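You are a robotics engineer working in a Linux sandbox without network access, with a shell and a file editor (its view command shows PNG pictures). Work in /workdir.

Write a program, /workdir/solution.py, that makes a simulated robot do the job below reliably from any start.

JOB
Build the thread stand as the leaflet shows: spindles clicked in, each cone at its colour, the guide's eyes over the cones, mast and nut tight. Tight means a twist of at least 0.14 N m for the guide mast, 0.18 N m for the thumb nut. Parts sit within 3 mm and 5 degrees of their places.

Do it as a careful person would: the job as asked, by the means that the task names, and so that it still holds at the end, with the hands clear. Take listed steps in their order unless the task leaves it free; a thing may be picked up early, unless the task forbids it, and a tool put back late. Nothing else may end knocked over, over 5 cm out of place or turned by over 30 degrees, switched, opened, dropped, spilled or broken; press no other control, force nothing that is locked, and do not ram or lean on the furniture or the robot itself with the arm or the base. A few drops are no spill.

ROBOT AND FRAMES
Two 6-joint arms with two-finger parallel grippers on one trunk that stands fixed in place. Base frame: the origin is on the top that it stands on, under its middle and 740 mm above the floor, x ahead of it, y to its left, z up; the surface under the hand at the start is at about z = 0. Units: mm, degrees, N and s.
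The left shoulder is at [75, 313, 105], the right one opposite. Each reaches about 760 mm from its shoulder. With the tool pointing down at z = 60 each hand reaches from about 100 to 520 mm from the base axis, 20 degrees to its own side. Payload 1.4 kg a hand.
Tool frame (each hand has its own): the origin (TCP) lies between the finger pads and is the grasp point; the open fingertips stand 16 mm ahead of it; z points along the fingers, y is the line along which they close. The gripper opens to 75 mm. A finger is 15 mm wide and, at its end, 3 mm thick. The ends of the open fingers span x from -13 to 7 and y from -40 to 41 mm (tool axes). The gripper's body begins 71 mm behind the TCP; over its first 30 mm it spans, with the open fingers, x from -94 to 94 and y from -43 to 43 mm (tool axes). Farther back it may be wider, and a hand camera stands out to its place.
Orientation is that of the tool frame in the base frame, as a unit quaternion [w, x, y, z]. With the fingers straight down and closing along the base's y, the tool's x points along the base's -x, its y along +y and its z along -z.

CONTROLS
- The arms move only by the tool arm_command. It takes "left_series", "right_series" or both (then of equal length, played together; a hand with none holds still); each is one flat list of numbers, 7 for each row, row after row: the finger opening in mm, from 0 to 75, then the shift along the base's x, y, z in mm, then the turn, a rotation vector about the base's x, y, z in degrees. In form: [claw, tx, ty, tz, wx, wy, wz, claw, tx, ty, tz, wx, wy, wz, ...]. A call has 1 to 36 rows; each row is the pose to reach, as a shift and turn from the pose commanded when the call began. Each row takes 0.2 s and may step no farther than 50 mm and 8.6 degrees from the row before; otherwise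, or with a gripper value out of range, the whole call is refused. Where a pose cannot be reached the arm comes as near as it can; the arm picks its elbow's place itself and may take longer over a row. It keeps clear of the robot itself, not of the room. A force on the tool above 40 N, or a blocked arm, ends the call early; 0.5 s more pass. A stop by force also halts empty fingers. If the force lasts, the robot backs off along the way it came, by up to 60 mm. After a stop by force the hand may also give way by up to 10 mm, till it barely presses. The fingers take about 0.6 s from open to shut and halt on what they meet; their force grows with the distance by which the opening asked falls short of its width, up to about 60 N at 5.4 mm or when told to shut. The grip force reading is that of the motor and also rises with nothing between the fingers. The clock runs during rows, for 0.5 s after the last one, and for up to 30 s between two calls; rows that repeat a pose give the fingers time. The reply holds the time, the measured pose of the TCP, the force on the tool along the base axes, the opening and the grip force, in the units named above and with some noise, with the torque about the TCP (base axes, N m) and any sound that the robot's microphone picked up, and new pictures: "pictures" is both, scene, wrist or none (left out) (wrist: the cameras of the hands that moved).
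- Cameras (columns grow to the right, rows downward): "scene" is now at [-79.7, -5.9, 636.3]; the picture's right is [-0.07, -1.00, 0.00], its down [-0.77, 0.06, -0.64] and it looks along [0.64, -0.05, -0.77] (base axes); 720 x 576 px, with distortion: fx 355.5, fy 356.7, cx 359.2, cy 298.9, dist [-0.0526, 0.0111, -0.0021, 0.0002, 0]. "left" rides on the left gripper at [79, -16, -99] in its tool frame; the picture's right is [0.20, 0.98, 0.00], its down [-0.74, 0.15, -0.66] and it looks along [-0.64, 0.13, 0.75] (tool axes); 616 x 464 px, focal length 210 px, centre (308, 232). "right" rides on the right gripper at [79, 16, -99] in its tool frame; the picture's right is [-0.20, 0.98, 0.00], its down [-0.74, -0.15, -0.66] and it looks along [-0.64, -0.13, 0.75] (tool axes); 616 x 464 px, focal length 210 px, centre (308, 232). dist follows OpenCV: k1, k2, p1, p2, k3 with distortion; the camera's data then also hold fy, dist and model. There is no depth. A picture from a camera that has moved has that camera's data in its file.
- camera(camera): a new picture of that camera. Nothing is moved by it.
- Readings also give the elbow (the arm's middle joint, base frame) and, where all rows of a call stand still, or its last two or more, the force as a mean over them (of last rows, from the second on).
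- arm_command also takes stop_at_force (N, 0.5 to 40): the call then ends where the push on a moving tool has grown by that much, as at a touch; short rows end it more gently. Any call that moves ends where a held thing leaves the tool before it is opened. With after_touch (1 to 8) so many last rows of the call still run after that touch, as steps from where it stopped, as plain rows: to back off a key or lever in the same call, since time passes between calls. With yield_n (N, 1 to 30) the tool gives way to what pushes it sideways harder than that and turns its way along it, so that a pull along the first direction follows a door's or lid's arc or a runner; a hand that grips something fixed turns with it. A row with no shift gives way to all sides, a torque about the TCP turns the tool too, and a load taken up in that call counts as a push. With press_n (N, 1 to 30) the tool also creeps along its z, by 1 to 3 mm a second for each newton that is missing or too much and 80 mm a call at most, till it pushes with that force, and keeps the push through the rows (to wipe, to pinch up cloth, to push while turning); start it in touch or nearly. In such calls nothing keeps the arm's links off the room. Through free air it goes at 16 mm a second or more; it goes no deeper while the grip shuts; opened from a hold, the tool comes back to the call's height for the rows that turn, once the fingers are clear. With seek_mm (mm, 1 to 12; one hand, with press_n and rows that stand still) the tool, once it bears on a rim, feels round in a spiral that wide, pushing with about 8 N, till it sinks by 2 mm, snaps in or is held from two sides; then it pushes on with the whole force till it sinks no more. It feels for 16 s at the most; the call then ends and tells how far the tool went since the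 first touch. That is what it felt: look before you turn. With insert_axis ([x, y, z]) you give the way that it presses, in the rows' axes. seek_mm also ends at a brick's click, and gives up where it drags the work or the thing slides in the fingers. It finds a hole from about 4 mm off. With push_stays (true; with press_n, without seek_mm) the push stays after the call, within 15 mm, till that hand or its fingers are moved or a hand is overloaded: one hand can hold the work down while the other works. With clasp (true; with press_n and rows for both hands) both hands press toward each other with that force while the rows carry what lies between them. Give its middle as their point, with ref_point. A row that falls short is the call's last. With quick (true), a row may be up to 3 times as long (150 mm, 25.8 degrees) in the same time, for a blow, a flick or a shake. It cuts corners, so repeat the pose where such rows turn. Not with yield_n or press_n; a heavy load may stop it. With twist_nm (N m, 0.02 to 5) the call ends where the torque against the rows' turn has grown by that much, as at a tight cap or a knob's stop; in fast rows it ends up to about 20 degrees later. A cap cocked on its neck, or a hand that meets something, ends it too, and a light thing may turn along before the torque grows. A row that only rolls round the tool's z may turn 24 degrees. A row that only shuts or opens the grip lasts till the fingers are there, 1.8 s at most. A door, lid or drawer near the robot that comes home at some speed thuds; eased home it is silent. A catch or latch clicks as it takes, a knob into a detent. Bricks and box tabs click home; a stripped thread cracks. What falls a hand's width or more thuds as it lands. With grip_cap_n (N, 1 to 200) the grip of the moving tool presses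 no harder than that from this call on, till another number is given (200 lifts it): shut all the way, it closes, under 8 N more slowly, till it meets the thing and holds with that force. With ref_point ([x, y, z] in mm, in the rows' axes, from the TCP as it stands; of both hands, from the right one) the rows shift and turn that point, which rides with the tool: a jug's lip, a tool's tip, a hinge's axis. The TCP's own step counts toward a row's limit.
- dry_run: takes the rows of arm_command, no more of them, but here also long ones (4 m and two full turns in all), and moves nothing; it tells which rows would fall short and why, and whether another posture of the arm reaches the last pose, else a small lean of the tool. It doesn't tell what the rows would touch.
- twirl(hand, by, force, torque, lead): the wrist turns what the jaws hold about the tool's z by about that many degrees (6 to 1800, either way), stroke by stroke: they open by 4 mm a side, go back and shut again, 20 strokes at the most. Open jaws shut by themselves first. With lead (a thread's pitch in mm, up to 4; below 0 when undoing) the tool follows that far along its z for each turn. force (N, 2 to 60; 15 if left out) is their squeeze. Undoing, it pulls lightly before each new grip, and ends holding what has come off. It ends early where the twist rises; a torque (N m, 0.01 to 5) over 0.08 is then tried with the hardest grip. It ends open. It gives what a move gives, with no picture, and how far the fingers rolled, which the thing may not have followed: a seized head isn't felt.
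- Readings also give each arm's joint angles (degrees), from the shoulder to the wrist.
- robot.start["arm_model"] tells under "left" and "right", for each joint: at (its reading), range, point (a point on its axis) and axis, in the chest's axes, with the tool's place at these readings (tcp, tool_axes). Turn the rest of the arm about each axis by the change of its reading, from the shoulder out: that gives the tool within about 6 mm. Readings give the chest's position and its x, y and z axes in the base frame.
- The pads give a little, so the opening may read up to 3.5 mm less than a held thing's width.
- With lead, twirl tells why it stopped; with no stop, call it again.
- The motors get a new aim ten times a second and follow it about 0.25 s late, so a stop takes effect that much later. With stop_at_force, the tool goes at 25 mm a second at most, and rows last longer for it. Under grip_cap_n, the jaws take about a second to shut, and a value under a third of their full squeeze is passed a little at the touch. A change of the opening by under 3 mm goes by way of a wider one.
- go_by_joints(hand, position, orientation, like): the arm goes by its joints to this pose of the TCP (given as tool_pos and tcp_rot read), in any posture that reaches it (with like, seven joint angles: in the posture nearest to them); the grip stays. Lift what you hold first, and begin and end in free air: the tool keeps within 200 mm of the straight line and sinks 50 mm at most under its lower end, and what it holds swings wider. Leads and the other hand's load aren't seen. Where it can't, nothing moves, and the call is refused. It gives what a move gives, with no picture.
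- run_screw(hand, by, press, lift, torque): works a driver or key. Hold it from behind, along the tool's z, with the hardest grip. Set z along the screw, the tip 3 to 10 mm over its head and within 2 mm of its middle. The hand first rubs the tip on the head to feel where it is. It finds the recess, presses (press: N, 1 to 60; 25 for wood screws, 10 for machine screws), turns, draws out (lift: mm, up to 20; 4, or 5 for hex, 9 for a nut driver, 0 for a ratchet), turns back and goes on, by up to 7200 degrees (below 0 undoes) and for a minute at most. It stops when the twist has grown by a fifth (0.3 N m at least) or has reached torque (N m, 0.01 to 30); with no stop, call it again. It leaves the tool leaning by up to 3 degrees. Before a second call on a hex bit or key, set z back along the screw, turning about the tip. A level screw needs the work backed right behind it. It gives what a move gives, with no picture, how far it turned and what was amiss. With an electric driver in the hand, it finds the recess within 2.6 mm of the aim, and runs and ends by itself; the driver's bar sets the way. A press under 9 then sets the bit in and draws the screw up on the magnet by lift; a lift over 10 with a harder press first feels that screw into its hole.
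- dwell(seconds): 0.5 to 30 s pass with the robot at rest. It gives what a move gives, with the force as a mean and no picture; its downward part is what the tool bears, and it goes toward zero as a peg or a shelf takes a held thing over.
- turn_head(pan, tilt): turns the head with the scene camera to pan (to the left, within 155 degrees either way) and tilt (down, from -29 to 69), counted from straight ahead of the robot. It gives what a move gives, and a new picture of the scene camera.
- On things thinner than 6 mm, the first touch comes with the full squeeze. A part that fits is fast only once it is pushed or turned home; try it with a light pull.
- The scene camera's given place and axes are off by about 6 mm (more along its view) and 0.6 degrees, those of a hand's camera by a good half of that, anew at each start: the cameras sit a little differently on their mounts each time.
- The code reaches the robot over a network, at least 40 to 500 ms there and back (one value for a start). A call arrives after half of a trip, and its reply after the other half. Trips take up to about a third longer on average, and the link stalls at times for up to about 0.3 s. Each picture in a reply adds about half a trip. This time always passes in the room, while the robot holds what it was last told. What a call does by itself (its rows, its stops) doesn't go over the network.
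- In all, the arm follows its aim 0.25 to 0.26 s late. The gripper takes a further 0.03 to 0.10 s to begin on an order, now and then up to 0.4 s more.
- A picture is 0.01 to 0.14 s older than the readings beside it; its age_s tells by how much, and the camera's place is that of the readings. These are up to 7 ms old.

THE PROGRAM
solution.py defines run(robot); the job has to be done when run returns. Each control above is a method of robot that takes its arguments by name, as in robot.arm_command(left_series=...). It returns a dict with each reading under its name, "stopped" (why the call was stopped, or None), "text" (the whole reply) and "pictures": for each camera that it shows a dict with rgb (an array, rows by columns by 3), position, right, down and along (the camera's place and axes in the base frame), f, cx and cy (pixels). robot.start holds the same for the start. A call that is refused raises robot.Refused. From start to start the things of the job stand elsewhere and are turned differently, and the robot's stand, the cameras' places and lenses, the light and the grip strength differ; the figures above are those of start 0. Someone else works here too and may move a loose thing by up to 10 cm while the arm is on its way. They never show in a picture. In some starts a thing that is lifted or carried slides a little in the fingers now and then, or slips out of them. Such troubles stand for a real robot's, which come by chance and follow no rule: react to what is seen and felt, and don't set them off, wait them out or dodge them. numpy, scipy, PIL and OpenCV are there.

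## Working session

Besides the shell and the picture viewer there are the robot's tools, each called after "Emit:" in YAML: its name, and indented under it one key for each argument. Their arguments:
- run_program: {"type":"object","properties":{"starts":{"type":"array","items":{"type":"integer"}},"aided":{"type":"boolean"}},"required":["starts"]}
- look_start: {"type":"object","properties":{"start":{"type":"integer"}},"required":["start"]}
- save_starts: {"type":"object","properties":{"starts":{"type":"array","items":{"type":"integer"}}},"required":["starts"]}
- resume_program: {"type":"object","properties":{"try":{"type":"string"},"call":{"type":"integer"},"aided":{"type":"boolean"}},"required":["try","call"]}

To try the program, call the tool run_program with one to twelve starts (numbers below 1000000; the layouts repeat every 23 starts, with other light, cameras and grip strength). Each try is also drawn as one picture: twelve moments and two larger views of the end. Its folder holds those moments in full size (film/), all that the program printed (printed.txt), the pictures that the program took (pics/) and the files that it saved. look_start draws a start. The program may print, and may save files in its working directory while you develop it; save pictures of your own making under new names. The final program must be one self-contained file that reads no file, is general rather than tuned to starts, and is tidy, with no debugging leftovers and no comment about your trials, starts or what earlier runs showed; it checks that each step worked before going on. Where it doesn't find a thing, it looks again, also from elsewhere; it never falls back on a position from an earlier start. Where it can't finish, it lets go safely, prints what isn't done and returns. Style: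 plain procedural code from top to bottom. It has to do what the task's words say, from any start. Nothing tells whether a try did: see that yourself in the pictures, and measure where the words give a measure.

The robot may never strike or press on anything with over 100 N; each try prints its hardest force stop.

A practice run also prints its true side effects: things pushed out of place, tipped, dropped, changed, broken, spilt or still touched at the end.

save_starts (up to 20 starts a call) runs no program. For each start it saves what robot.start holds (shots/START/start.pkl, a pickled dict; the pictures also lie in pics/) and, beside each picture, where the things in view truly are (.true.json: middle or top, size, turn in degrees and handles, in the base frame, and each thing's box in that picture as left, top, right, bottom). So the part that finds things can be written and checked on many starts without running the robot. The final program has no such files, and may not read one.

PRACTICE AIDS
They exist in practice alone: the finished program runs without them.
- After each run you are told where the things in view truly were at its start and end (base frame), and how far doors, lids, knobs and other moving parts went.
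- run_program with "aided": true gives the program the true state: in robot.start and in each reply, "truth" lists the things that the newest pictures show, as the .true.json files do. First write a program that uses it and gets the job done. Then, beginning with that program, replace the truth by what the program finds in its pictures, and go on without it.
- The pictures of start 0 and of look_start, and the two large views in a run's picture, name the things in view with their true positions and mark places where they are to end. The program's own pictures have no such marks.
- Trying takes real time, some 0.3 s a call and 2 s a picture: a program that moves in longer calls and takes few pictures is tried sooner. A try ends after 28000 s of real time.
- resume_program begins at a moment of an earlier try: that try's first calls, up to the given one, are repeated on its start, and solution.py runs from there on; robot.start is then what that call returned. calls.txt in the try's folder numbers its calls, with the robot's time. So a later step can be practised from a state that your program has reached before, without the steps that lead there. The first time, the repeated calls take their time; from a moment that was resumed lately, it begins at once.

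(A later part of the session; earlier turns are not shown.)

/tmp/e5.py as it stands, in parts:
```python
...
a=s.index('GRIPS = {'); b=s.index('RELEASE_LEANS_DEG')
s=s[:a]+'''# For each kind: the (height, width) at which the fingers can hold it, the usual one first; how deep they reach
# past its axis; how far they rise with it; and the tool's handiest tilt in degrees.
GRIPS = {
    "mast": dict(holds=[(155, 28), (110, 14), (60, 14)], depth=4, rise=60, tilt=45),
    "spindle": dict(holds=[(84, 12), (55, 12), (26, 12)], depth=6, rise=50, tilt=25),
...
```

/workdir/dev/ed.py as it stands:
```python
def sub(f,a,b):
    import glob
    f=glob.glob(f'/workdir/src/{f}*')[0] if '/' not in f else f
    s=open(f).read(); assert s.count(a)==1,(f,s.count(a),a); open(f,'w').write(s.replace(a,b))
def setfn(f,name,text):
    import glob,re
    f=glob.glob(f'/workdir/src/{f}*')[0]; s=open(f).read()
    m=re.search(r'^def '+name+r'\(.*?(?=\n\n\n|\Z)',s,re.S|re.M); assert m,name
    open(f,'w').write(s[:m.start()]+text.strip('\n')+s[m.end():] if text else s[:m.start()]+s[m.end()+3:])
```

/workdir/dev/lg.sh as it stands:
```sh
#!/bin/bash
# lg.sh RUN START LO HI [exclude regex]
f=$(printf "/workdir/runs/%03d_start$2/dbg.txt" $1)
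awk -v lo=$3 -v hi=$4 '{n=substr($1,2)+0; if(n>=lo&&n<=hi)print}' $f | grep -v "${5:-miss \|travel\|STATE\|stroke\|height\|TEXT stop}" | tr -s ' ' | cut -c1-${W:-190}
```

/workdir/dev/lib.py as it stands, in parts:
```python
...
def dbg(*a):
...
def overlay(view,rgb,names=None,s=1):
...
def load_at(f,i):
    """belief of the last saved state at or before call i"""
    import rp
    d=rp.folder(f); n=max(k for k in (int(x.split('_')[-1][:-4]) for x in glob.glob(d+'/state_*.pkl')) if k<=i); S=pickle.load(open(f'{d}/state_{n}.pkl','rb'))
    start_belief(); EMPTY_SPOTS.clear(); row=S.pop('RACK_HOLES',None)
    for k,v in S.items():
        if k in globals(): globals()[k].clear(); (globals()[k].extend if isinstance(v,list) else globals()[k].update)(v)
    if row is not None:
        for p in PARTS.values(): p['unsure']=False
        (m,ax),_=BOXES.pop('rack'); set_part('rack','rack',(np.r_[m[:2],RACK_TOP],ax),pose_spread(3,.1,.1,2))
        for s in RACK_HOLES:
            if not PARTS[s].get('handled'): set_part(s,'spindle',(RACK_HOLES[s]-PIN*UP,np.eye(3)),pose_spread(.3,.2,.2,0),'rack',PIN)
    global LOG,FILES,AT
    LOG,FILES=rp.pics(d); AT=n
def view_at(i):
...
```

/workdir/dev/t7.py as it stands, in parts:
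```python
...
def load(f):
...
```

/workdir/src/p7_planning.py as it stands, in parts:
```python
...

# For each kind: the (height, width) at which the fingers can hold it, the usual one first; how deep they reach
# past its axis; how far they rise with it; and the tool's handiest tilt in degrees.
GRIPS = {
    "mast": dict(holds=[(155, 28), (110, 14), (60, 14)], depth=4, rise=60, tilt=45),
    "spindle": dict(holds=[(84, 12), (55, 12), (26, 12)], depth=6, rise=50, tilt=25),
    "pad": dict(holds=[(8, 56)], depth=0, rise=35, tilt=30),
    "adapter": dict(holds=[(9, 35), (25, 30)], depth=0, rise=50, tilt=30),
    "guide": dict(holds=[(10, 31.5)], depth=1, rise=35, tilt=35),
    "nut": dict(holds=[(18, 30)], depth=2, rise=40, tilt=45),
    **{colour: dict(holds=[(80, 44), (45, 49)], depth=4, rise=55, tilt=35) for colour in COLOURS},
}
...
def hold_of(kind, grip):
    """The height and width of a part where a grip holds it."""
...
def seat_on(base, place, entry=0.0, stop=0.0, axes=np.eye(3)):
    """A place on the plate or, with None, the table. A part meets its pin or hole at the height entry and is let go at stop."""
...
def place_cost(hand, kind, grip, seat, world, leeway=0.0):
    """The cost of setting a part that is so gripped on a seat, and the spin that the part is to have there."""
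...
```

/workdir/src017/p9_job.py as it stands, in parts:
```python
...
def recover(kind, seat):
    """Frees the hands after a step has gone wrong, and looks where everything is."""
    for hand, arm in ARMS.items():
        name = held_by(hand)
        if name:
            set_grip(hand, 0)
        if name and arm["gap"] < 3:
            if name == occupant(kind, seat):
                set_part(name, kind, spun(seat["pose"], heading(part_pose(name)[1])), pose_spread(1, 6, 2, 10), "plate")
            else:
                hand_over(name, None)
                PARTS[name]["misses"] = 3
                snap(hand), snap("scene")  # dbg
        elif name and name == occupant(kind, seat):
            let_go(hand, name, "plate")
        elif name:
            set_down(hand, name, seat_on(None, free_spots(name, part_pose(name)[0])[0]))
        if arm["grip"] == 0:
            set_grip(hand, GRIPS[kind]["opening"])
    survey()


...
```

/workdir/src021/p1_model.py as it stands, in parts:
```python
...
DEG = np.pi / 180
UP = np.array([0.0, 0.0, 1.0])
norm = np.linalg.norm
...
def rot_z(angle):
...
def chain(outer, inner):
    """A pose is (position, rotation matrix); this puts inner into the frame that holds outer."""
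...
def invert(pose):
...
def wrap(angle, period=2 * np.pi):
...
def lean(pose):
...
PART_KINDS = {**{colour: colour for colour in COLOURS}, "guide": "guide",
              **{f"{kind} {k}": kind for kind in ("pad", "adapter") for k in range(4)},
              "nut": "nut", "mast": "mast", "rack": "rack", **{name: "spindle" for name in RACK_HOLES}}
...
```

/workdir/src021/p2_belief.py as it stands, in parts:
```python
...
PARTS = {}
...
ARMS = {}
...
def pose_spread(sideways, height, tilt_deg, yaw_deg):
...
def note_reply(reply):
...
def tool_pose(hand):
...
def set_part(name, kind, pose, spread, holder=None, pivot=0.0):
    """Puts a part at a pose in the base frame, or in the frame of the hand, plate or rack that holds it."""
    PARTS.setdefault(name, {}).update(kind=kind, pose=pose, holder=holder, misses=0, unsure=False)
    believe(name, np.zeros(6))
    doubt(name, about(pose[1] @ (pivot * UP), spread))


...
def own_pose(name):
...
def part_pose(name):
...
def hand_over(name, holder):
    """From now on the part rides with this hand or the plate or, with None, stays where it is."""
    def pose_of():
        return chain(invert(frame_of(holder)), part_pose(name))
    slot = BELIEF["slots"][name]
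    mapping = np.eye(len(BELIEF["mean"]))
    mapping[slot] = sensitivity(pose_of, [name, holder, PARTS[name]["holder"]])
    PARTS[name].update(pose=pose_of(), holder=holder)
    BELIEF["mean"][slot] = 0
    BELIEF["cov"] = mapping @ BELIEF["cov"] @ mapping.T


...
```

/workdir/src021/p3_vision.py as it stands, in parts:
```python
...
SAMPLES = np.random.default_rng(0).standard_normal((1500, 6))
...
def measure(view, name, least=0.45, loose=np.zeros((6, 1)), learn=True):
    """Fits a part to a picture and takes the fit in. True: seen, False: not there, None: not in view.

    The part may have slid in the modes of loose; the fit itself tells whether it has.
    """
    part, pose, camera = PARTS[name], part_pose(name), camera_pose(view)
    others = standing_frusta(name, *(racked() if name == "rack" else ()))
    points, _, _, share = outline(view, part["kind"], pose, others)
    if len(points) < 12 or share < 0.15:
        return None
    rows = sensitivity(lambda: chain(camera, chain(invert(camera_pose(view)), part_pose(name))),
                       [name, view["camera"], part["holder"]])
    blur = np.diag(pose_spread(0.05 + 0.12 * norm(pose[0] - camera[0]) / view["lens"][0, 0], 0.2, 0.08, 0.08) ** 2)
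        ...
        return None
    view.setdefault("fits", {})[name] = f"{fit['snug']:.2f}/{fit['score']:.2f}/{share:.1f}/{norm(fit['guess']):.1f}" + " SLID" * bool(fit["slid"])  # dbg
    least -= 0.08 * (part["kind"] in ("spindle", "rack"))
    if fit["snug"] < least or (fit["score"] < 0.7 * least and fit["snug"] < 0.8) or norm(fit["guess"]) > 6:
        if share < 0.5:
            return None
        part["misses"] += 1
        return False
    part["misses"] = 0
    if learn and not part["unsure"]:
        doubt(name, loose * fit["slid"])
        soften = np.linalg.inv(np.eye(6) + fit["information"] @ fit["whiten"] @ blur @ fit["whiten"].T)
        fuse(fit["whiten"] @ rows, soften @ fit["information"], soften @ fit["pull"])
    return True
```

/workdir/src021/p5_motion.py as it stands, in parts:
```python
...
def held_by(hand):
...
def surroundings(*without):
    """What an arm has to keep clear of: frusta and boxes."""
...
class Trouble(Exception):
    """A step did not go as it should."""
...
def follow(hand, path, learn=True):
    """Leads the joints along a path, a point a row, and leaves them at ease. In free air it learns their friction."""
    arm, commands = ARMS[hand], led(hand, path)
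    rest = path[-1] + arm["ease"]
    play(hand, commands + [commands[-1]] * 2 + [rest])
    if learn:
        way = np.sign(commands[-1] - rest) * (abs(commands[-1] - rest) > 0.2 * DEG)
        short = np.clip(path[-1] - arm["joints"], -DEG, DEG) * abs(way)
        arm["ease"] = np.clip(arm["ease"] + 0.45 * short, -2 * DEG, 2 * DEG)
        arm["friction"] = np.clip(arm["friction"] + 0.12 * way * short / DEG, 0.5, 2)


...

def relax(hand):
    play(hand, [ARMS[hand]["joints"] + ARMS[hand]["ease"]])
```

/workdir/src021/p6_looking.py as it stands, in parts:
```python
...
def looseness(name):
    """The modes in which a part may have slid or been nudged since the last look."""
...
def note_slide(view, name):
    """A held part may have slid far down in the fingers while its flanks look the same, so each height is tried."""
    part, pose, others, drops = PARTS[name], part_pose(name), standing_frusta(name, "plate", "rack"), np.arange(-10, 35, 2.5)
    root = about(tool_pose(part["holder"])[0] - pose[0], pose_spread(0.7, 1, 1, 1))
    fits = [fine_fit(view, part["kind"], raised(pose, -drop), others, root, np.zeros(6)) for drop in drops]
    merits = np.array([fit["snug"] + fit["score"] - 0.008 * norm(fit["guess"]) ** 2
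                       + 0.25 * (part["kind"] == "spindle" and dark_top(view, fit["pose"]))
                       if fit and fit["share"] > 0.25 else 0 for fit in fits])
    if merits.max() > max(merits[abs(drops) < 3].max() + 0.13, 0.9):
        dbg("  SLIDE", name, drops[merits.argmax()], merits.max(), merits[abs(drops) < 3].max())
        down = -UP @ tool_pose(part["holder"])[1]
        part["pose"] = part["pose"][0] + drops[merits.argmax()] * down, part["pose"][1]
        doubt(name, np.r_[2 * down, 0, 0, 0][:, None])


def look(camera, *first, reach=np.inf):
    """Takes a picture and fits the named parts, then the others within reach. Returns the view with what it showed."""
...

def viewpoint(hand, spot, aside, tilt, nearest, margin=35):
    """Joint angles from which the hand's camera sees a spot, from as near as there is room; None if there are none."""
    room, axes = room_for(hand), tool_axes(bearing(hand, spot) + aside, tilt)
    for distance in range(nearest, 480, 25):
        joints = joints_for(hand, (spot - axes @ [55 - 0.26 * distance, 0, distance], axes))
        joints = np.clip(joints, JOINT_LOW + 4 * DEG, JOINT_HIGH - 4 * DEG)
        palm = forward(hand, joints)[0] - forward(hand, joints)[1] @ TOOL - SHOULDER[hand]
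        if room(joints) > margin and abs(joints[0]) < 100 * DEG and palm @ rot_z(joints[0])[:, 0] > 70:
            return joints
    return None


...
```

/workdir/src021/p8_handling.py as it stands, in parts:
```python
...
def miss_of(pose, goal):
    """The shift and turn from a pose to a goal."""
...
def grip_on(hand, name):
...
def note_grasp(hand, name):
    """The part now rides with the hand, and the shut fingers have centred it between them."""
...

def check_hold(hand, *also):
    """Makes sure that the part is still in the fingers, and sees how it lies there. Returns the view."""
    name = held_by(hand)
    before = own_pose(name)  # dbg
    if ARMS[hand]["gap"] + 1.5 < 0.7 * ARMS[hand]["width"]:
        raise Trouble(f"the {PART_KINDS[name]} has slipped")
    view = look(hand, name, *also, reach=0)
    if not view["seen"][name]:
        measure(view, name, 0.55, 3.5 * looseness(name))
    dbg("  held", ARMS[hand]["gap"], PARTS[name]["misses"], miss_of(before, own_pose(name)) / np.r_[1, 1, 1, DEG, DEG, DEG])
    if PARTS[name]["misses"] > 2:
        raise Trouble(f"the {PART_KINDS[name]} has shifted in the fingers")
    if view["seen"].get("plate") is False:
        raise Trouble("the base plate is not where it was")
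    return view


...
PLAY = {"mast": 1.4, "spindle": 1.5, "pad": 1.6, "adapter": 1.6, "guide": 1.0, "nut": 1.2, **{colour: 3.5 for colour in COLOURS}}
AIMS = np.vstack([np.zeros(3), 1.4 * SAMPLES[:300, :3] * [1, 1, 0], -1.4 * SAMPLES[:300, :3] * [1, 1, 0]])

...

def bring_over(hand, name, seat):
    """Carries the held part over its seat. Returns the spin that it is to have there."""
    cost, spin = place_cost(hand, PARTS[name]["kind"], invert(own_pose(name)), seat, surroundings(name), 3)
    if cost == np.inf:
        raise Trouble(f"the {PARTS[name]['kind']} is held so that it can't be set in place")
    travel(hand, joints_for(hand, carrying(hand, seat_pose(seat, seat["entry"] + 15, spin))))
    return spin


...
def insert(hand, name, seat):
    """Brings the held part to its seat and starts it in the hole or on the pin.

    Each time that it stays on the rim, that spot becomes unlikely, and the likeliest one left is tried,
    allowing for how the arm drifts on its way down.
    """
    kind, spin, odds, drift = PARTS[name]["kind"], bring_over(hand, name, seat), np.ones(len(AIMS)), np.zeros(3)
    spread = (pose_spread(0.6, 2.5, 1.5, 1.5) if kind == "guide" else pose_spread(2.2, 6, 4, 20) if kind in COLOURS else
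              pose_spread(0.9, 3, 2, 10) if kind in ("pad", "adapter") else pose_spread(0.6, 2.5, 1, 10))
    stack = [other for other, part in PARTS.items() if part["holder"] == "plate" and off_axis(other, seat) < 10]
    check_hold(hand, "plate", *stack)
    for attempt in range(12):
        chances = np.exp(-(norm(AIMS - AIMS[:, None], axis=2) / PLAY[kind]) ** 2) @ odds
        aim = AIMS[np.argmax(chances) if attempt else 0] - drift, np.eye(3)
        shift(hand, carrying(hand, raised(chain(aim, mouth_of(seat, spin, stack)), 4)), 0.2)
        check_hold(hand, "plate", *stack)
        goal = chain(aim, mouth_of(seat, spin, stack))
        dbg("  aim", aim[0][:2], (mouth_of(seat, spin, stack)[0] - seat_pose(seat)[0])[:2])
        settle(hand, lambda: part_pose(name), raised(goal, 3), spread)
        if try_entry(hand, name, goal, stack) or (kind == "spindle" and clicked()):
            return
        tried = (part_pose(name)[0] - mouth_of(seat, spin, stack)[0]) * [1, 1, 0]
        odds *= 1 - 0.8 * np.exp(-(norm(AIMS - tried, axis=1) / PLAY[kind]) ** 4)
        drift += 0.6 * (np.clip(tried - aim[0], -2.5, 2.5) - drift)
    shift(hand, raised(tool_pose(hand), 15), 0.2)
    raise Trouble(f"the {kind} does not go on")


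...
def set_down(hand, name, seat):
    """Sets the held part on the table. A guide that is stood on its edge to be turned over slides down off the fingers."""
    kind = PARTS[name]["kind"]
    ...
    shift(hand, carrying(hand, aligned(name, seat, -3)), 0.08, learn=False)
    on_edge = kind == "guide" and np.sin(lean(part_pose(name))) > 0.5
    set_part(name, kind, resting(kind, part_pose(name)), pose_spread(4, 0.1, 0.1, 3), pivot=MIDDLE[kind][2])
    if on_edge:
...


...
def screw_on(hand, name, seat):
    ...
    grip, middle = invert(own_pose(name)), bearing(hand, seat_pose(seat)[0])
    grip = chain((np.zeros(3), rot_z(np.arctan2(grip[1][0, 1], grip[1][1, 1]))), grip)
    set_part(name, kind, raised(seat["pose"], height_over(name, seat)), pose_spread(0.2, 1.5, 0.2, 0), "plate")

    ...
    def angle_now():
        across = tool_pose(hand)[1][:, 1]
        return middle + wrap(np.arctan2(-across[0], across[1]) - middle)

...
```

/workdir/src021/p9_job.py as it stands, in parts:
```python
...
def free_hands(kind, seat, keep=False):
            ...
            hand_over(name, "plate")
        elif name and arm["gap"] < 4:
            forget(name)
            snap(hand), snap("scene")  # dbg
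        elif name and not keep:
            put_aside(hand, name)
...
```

```bash
cd /workdir/dev; W=200 ./lg.sh 21 127 51 96 "STATE"; python3 crop.py raw 0.8 0.1 0.1 0.9 0.95 4 21:127:56,60,63,66; W=200 ./lg.sh 21 126 222 250 "STATE\|miss"
```

```text
[51] glance []
[51] PLAN mast right 0.18 40.00 [ 243.06 -393.92 -0.02] [0. 0. 0.]
[51] travel right 200 1.81
[54] look right mast:Y(0.93/0.72/0.7/0.3)
[56] look right mast:Y(0.87/0.70/0.9/1.2)
[56] miss [ 1.29 -1.53 -0.8 ] [-0.23 0.09 -0.03]
[57] miss [-2.08 -0.25 -2.35] [ 0.01 -0.02 -0.26]
[58] miss [-0.26 -0.61 -0.39] [ 0.14 -0.17 0.29]
[59] gap 26.60 [-0.27 -0.63 -0.39]
[60] TROUBLE the mast has slipped
[61] travel right 240 19.68
[63] TROUBLE the mast has slipped
[64] travel right 200 3.50
[67] look right mast:N(0.40/0.28/0.7/2.4 SLID)
[68] miss [-35.33 5.54 -25.02] [0.86 6.22 0.12]
[69] miss [-36.4 5.55 -24.93] [ 1. 6.79 -0.01]
[70] miss [-37.81 6.09 -24.36] [0.96 6.49 0.12]
[71] miss [-37.71 6.3 -24.28] [1.12 6.9 0.01]
[72] miss [-39.63 7.68 -23.67] [1.07 6.5 0.05]
[73] miss [-39.21 7.81 -23.69] [ 1.13 6.55 -0.16]
[74] miss [-38.52 7.63 -23.68] [ 1.19 6.91 -0.15]
[79] look right mast:N(0.19/0.20/1.0/1.2)
[79] find mast right True (1.0, 0.62, 410, -405, 15, 91, -24) (1.0, 0.61, 404, -412, 15, 91, -24) (0.73, 0.45, 379, -401, 15, 91, 156)
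[79] TROUBLE the mast is not where it was
[82] glance []
[82] travel right 0 56.69
[85] look scene plate:Y pad 0:Y pad 3:Y nut:Y pad 2:Y adapter 2:Y guide:Y pad 1:Y green:Y adapter 0:Y blue:Y adapter 3:Y yellow:Y red:Y adapter 1:Y mast:Y rack:Y
[86] glance []
[86] travel right 0 4.20
[89] look right blue:Y yellow:Y green:Y red:Y mast:Y
[89] travel right 120 2.51
[92] look right yellow:Y blue:Y mast:Y
[92] travel right 120 4.51
[95] look right yellow:Y guide:Y nut:Y green:Y red:Y mast:Y
[95] find mast right True (1.02, 0.64, 405, -411, 14, 91, -24) (0.82, 0.53, 425, -421, 15, 91, -24) (0.8, 0.51, 377, -399, 15, 91, 155)
[95] PLAN mast right 11.73 90.00 [ 317.74 -373.14 17.02] [ 470. -120. 0.]
[95] travel right 160 8.00
[222] glance []
[222] PLAN spindle 3 left 0.34 40.00 [447.39 254.27 9.15] [-56. 56. -11.]
[222] travel right 160 8.28
[224] travel left 200 21.03
[227] look left rack:Y(0.61/0.49/0.7/0.9) spindle 3:Y(0.79/0.62/0.9/1.6) adapter 1:Y pad 3:Y
[229] look left spindle 3:Y(0.80/0.61/0.9/1.4)
[232] gap 10.60 [ 0.08 -0.32 0. ]
[232] draw 0.70 [-0.16 -0.08 -0.2 ]
[234] look left spindle 3:Y(0.74/0.53/0.7/1.6)
[234] held 10.60 0 [-5.22 0.2 2.19 -0.23 -2.54 0.03]
[234] rack 0.77/0.75/0.8/2.9 SLID
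[234] drawn 3.22 [-5.74 -1.51 10.23 3.08 -7.03 -0.5 ] 0
[235] TROUBLE the rack came up with the spindle
[238] glance []
[238] travel left 200 24.09
[241] look scene plate:Y pad 0:Y adapter 2:Y adapter 3:Y guide:Y pad 2:Y pad 1:Y blue:Y green:Y nut:Y adapter 0:Y adapter 1:Y pad 3:Y yellow:Y red:Y spindle 2:Y mast:Y spindle 1:Y spindle 0:Y rack:Y
[242] glance []
[242] PLAN spindle 3 left 0.33 40.00 [441.34 254.76 9. ] [-56. 56. -11.]
[242] travel left 200 21.13
[245] look left rack:Y(0.64/0.55/0.7/0.7) spindle 3:Y(0.85/0.63/0.9/0.9) adapter 1:Y pad 3:Y
[247] look left spindle 3:Y(0.90/0.70/0.9/0.9)
[250] gap 10.60 [ 0.63 -0.03 -0.11]
[250] draw 0.58 [-0.22 -0.66 0.03]
```

View /workdir/v/a.jpg

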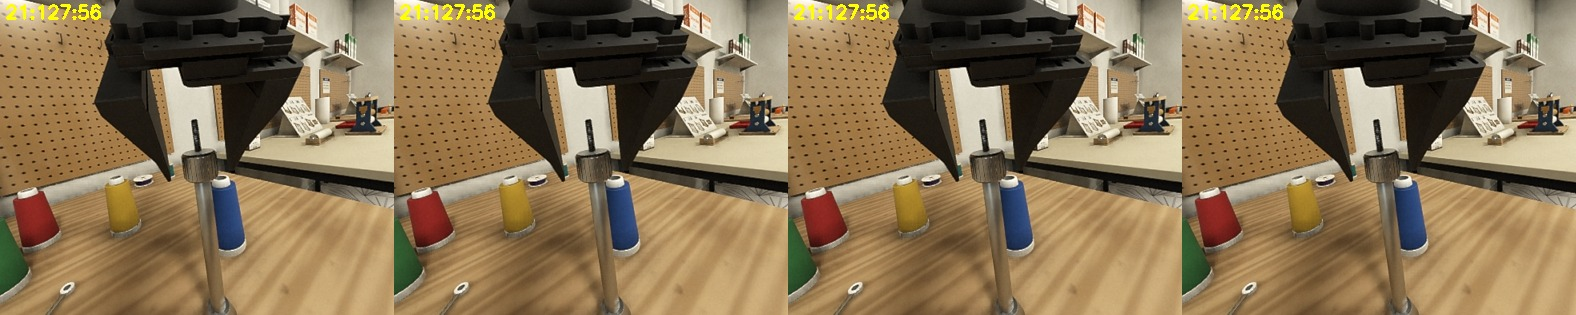

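```bash
cd /workdir/dev; python3 crop.py raw 1.3 0.1 0.1 0.9 1 2 21:127:67,79; python3 - <<'EOF'
import pickle,glob
L=pickle.load(open('/workdir/runs/021_start127/log.pkl','rb'))
for i in range(58,79):
    r=L[i]['r']; print(i,L[i]['name'],L[i]['who'][-5:-1],r.get('right_finger_gap'),r.get('right_tool_pos'),r.get('right_wrist_force'),r.get('stopped'),[l for l in r['text'].split('\n') if l.startswith('heard')])
EOF
grep -c "has slipped" ../runs/0{16,17,18,20,21}_*/dbg.txt | grep -v ":0"; grep "has slipped" ../runs/0{16,17,18,21}_*/dbg.txt
```

```text
58 arm_command ['settle', 'nudge', 'follow', 'play'] 50.0 [237.2, -388.6, 158.7] [-0.6, -1.5, -0.3] None []
59 arm_command ['grasp', 'shut_on', 'set_grip', 'play'] 26.6 [237.2, -388.6, 158.7] [0.0, -1.5, 0.3] None []
60 arm_command ['pick', 'shift', 'follow', 'play'] 4.7 [236.4, -388.2, 214.2] [0.4, 0.5, -1.7] None []
61 arm_command ['recover', 'free_hands', 'set_grip', 'play'] 4.7 [236.5, -388.1, 214.3] [0.2, 1.0, -1.9] None []
62 arm_command ['bring_over', 'travel', 'follow', 'play'] 4.7 [303.1, 1.5, 221.9] [0.2, 0.7, 2.8] None []
63 go_by_joints ['insert', 'bring_over', 'travel', 'take_stand'] 4.7 [303.2, 1.5, 221.9] [-0.1, -0.8, 3.0] None []
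64 arm_command ['recover', 'free_hands', 'set_grip', 'play'] 4.7 [303.2, 1.6, 221.9] [-0.2, -0.8, 1.5] None []
65 arm_command ['bring_over', 'travel', 'follow', 'play'] 4.7 [352.9, -354.2, 188.3] [-1.0, 1.0, 2.7] None []
66 go_by_joints ['set_down', 'bring_over', 'travel', 'take_stand'] 4.7 [353.0, -355.2, 188.5] [0.3, 1.0, 2.5] None []
67 camera ['put_aside', 'set_down', 'look', 'snap'] None None None None []
68 arm_command ['set_down', 'shift', 'follow', 'play'] 4.7 [360.5, -359.5, 186.6] [-0.4, -0.5, 5.4] None []
69 arm_command ['settle', 'nudge', 'follow', 'play'] 4.7 [360.0, -358.8, 186.4] [0.7, -0.3, 5.6] None []
70 arm_command ['settle', 'nudge', 'follow', 'play'] 4.7 [362.3, -359.5, 185.6] [1.2, -0.8, 5.6] None []
71 arm_command ['settle', 'nudge', 'follow', 'play'] 4.7 [361.0, -359.2, 185.7] [-0.3, -0.8, 7.0] None []
72 arm_command ['settle', 'nudge', 'follow', 'play'] 4.7 [364.0, -361.1, 184.9] [0.5, 0.2, 5.6] None []
73 arm_command ['settle', 'nudge', 'follow', 'play'] 4.7 [363.4, -361.1, 185.1] [2.4, 0.4, 7.4] None []
74 arm_command ['settle', 'nudge', 'follow', 'play'] 4.7 [361.7, -360.7, 185.1] [0.6, 0.3, 7.5] None []
75 arm_command ['settle', 'nudge', 'follow', 'play'] 4.7 [364.3, -361.3, 184.1] [1.6, -0.8, 6.9] None []
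76 arm_command ['set_down', 'shift', 'follow', 'play'] 4.7 [371.9, -362.0, 180.6] [1.9, -1.2, 8.4] None []
77 arm_command ['set_down', 'let_go', 'set_grip', 'play'] 46.1 [334.7, -354.1, 139.3] [0.3, 0.0, 1.2] None []
78 arm_command ['let_go', 'withdraw', 'follow', 'play'] 46.1 [320.9, -352.4, 178.7] [-0.1, -0.1, 1.7] None []
../runs/021_start127/dbg.txt:2
../runs/021_start127/dbg.txt:[60] TROUBLE the mast has slipped
../runs/021_start127/dbg.txt:[63] TROUBLE the mast has slipped
```

View /workdir/v/a.jpg

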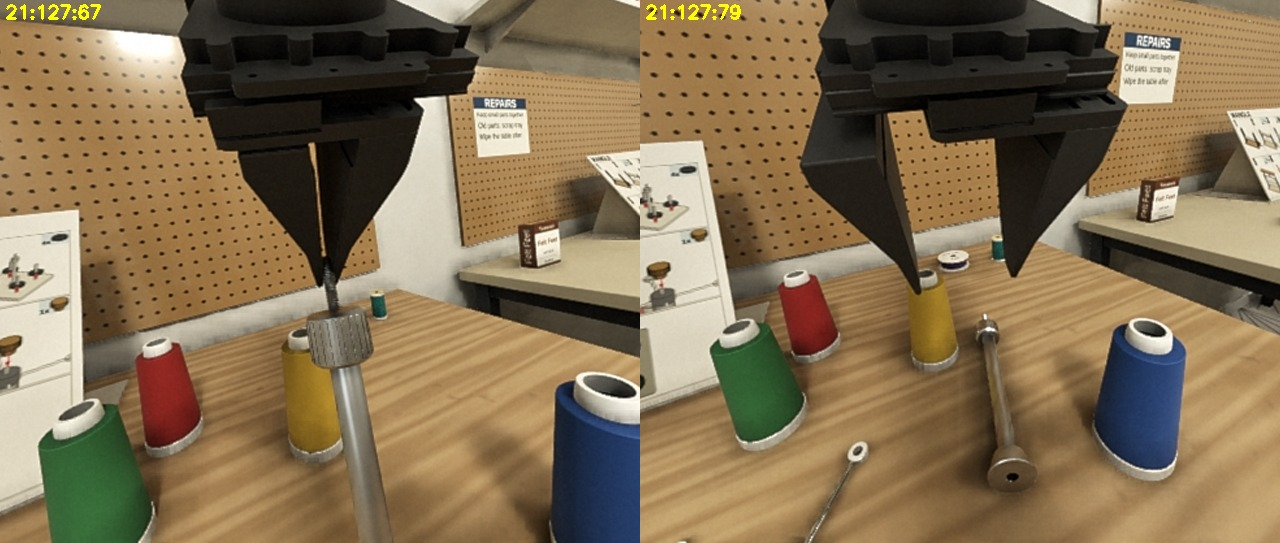

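```bash
cd /workdir/dev; python3 - <<'EOF'
from ed import *
sub("p7", '''# For each kind: the (height, width) at which the fingers can hold it, the usual one first; how deep they reach
# past its axis; how far they rise with it; and the tool's handiest tilt in degrees.''',
'''# For each kind: the (height, width) at which the fingers can hold it, the usual one first and the thinnest last;
# how deep they reach past its axis; how far they rise with it; and the tool's handiest tilt in degrees.''')
sub("p7", "holds=[(155, 28), (110, 14), (60, 14)]", "holds=[(155, 28), (110, 14), (60, 14), (184, 5)]")
sub("p7", "holds=[(80, 44), (45, 49)]", "holds=[(80, 44), (45, 49), (101, 25)]")
setfn("p8", "check_hold", '''
def see_hold(hand, *also):
    """Sees how the held part lies in the fingers, which may have closed in on its thin top. Returns the view."""
    name, arm = held_by(hand), ARMS[hand]
    height, width = GRIPS[PART_KINDS[name]]["holds"][-1]
    before = own_pose(name)  # dbg
    if width < 0.7 * arm["width"] and abs(arm["gap"] + 1 - width) < 3:
        arm["width"], axes = width, own_pose(name)[1]
        set_part(name, PART_KINDS[name], (11 * UP - height * axes[:, 2], axes), pose_spread(2, 3, 3, 3), hand, height)
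    view = look(hand, name, *also, reach=0)
    if not view["seen"][name]:
        measure(view, name, 0.55, 3.5 * looseness(name))
    dbg("  held", ARMS[hand]["gap"], PARTS[name]["misses"], miss_of(before, own_pose(name)) / np.r_[1, 1, 1, DEG, DEG, DEG])
    return view


def check_hold(hand, *also):
    """Makes sure that the part is still well in the fingers. Returns the view."""
    name, view = held_by(hand), see_hold(hand, *also)
    if ARMS[hand]["gap"] + 1.5 < 0.7 * ARMS[hand]["width"]:
        raise Trouble(f"the {PART_KINDS[name]} has slipped")
    if PARTS[name]["misses"] > 2:
        raise Trouble(f"the {PART_KINDS[name]} has shifted in the fingers")
    if view["seen"].get("plate") is False:
        raise Trouble("the base plate is not where it was")
    return view
''')
sub("p8", '''    bring_over(hand, name, seat)
    look(hand, name, reach=0)
''', '''    bring_over(hand, name, seat)
    see_hold(hand)
''')
sub("p8", '''    on_edge = kind ==''', '''    relax(hand)
    on_edge = kind ==''')
sub("p9", 'arm["gap"] < 4:', 'arm["gap"] < 3:')
sub("p9", '''        elif name and not keep:''', '''        elif name and (not keep or arm["gap"] + 1.5 < 0.7 * arm["width"]):''')
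sub("p5", '''    if learn:
        way''', '''    if learn and abs(path[-1] - arm["joints"]).max() < 3 * DEG:
        way''')
sub("p8", '''AIMS = np.vstack([np.zeros(3), 1.4 * SAMPLES[:300, :3] * [1, 1, 0], -1.4 * SAMPLES[:300, :3] * [1, 1, 0]])''',
'''# Where a hole may truly be from where it is seen: along the line of sight, a camera tells that less well than across it.
SIGHT_ERRORS = np.vstack([np.zeros(3), SAMPLES[:300, :3], -SAMPLES[:300, :3]]) * [2.1, 0.7, 0]''')
sub("p8", '''np.ones(len(AIMS)), np.zeros(3)
''', '''np.ones(len(SIGHT_ERRORS)), np.zeros(3)
    aims = SIGHT_ERRORS @ rot_z(facing(tool_pose(hand))).T
''')
sub("p8", "norm(AIMS - AIMS[:, None], axis=2)", "norm(aims - aims[:, None], axis=2)")
sub("p8", "aim = AIMS[np", "aim = aims[np")
sub("p8", "norm(AIMS - tried", "norm(aims - tried")
sub("p8", "-2.5, 2.5) - drift", "-3.5, 3.5) - drift")
sub("p8", '''    grip = chain((np.zeros(3), rot_z(np.arctan2(grip[1][0, 1], grip[1][1, 1]))), grip)''', '''    grip = chain((np.zeros(3), rot_z(-facing(grip))), grip)''')
sub("p8", '''        across = tool_pose(hand)[1][:, 1]
        return middle + wrap(np.arctan2(-across[0], across[1]) - middle)''', '''        return middle + wrap(facing(tool_pose(hand)) - middle)''')
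sub("p6", '''def viewpoint(''', '''def facing(tool):
    """The yaw of a tool pose, as tool_axes takes it."""
    return np.arctan2(-tool[1][0, 1], tool[1][1, 1])


def viewpoint(''')
# the same view of a held part, again and again, tells nothing new
sub("p2", "holder=holder, misses=0, unsure=False)", "holder=holder, misses=0, close_ups=0, unsure=False)")
sub("p2", "PARTS[name].update(pose=pose_of(), holder=holder)", "PARTS[name].update(pose=pose_of(), holder=holder, close_ups=0)")
sub("p3", '''    part["misses"] = 0
    if learn and not part["unsure"]:''', '''    part.update(misses=0, close_ups=part["close_ups"] + 1 if part["holder"] == view["camera"] and not fit["slid"] else 0)
    if learn and not part["unsure"] and part["close_ups"] < 4:''')
sub("p3", '''    The part may have slid in the modes of loose; the fit itself tells whether it has.
''', '''    The part may have slid in the modes of loose; the fit itself tells whether it has. A hand's camera
    shows what that hand holds always in the same way, so only the first few such close-ups count.
''')
sub("p6", '''        part["pose"] = part["pose"][0] + drops[merits.argmax()] * down, part["pose"][1]
''', '''        part.update(pose=(part["pose"][0] + drops[merits.argmax()] * down, part["pose"][1]), close_ups=0)
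''')
sub("/workdir/dev/lib.py", "    global LOG,FILES,AT\n    LOG,FILES=rp", "    for p in PARTS.values(): p.setdefault('close_ups',0)\n    global LOG,FILES,AT\n    LOG,FILES=rp")
EOF
cat hs3.py | head -40; grep -h "SLIDE" ../runs/021_*/dbg.txt; grep -c SLID ../runs/021_*/dbg.txt
```

```text
exec(open('lib.py').read())
import collections
src=open('/workdir/src/p6_looking.py').read(); src=src[src.index('def note_slide'):src.index('    if merits.max() >')]+'    return drops,merits\n'; exec(src)
R=collections.defaultdict(list); rng=np.random.default_rng(0); B=collections.Counter()
for f in sys.argv[1:]:
    for e in pickle.load(open(f'hs_18_{f}.pkl','rb')):
        v=None
        for d in (0,8,16,26):
            for k,x in pickle.loads(e['state']).items(): globals()[k].clear(); (globals()[k].extend if isinstance(x,list) else globals()[k].update)(x)
            h=e['camera']; n=held_by(h); k=PARTS[n]['kind']
            if k not in('spindle','mast') or fallen(n): break
            v=v or make_view(h,dict(e['pic'],rgb=cv2.imread(e['file'])[...,::-1]))
            true=own_pose(n); p,a=PARTS[n]['pose']; M=about(8*UP-p,np.r_[.7,.3,.7,.4*DEG,.8*DEG,.4*DEG]); PARTS[n]['pose']=nudged((p+d*UP@tool_pose(h)[1],a),M@rng.normal(size=6))
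            D,m=note_slide(v,n); R[k,d].append(m[abs(D)>3].max()-m[abs(D)<3].max()); B[k,d]+=abs(D[m.argmax()]*(R[k,d][-1]>.13)-d)>5
            if d==0 and R[k,d][-1]>0.05: print(f,e["i"],k,D[m.argmax()],m.max().round(2),m[abs(D)<3].max().round(2))
for k,x in sorted(R.items()): print(k,len(x),'wrong',B[k],np.percentile(x,[0,5,10,25,50,75,95,100]))
[161]   SLIDE spindle 0 -5.00 1.83 1.63
[206]   SLIDE spindle 3 5.00 1.63 1.47
../runs/021_start115/dbg.txt:4
../runs/021_start117/dbg.txt:1
../runs/021_start118/dbg.txt:2
../runs/021_start124/dbg.txt:1
../runs/021_start126/dbg.txt:4
../runs/021_start127/dbg.txt:4
../runs/021_start133/dbg.txt:5
../runs/021_start134/dbg.txt:1
../runs/021_start135/dbg.txt:5
../runs/021_start136/dbg.txt:2
../runs/021_start137/dbg.txt:3
```

```bash
cd /workdir/dev; export OMP_NUM_THREADS=1 OPENBLAS_NUM_THREADS=1; cat > /tmp/q.py <<'EOF'
exec(open('lib.py').read())
load_at('21:127',51)
for i in (54,56):
    snap=lambda c:view_at(i); look('right','mast',reach=0)
for j in (57,58,59): note_reply(LOG[j]['r'])
AT=59; ARMS['right']['width']=28; note_grasp('right','mast'); i=67
os.environ['ECHO']='1'
v=check_hold('right'); print(part_pose('mast')[0],lean(part_pose('mast'))/DEG,hold_of('mast',grip_on('right','mast')))
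cv2.imwrite('../v/a.jpg',overlay(v,v['raw'],['mast'],2))
print(place_cost('right','mast',invert(own_pose('mast')),seat_on('plate',0*UP,13),surroundings('mast'),3))
EOF
python3 /tmp/q.py;  (DROP=0.04 timeout 500 python3 smoke.py 18:47 18:53 > /tmp/a.txt 2>&1 &
DROP=0.04 SEED=5 timeout 500 python3 smoke.py 20:92 20:104 > /tmp/b.txt 2>&1; wait); cat /tmp/a.txt /tmp/b.txt | grep -v "^Trying again, as \(drop\|force\)\|fell" | cut -c1-250
```

```text
  look right mast:N(0.40/0.28/0.7/2.4 SLID)
  held 4.7 2 [0. 0. 0. 0. 0. 0.]
Trying again, as the guide has slipped.
18:47 [303, 751.7000000000002] cpu 51 tight travels [-2] screw [136, 104] [('spindle 2', 23), ('spindle 2', 8), ('adapter 1', 7)]
Trying again, as the guide has slipped.
18:53 [280, 733.5999999999999] cpu 44 tight travels [] screw [148, 124] [('spindle 0', 13)]
Trying again, as the guide has slipped.
20:92 [274, 709.0000000000002] cpu 23 tight travels [] screw [128, 104] []
20:104 [329, 984.6999999999996] cpu 63 tight travels [-6] screw [142, 116] [('spindle 1', 9), ('spindle 3', 11), ('guide', 7)]
Traceback (most recent call last):
  File "/tmp/q.py", line 8, in <module>
    v=check_hold('right'); print(part_pose('mast')[0],lean(part_pose('mast'))/DEG,hold_of('mast',grip_on('right','mast')))
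  File "/workdir/src/p8_handling.py", line 124, in check_hold
    raise Trouble(f"the {PART_KINDS[name]} has slipped")
Trouble: the mast has slipped
```

View /workdir/v/a.jpg

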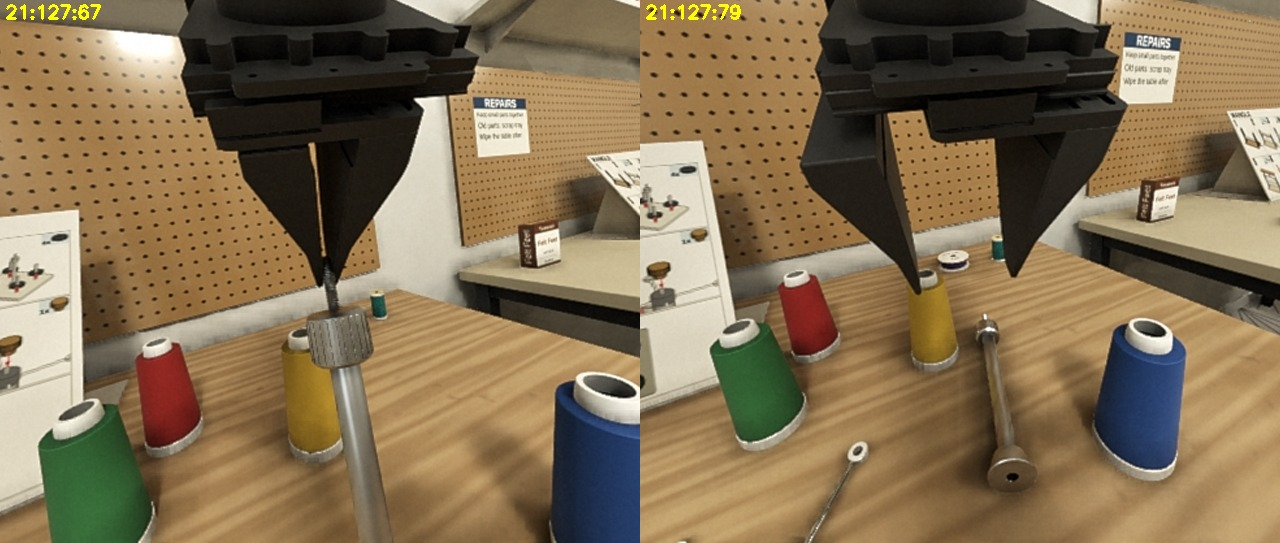

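```bash
cd /workdir/dev; export OMP_NUM_THREADS=1 OPENBLAS_NUM_THREADS=1; sed -i "s/; i=67/; i=67; ARMS['right']['gap']=4.7/" /tmp/q.py; python3 /tmp/q.py
```

```text
  look right mast:Y(0.70/0.61/0.8/2.5)
  held 4.7 0 [47.59 -8.87  3.15  3.16 11.29  0.11]
[ 339.59 -358.95   -6.84] 7.19447856888345 (184, 5)
(np.float64(0.3756496630306714), np.float64(1.3089969389957472))
```

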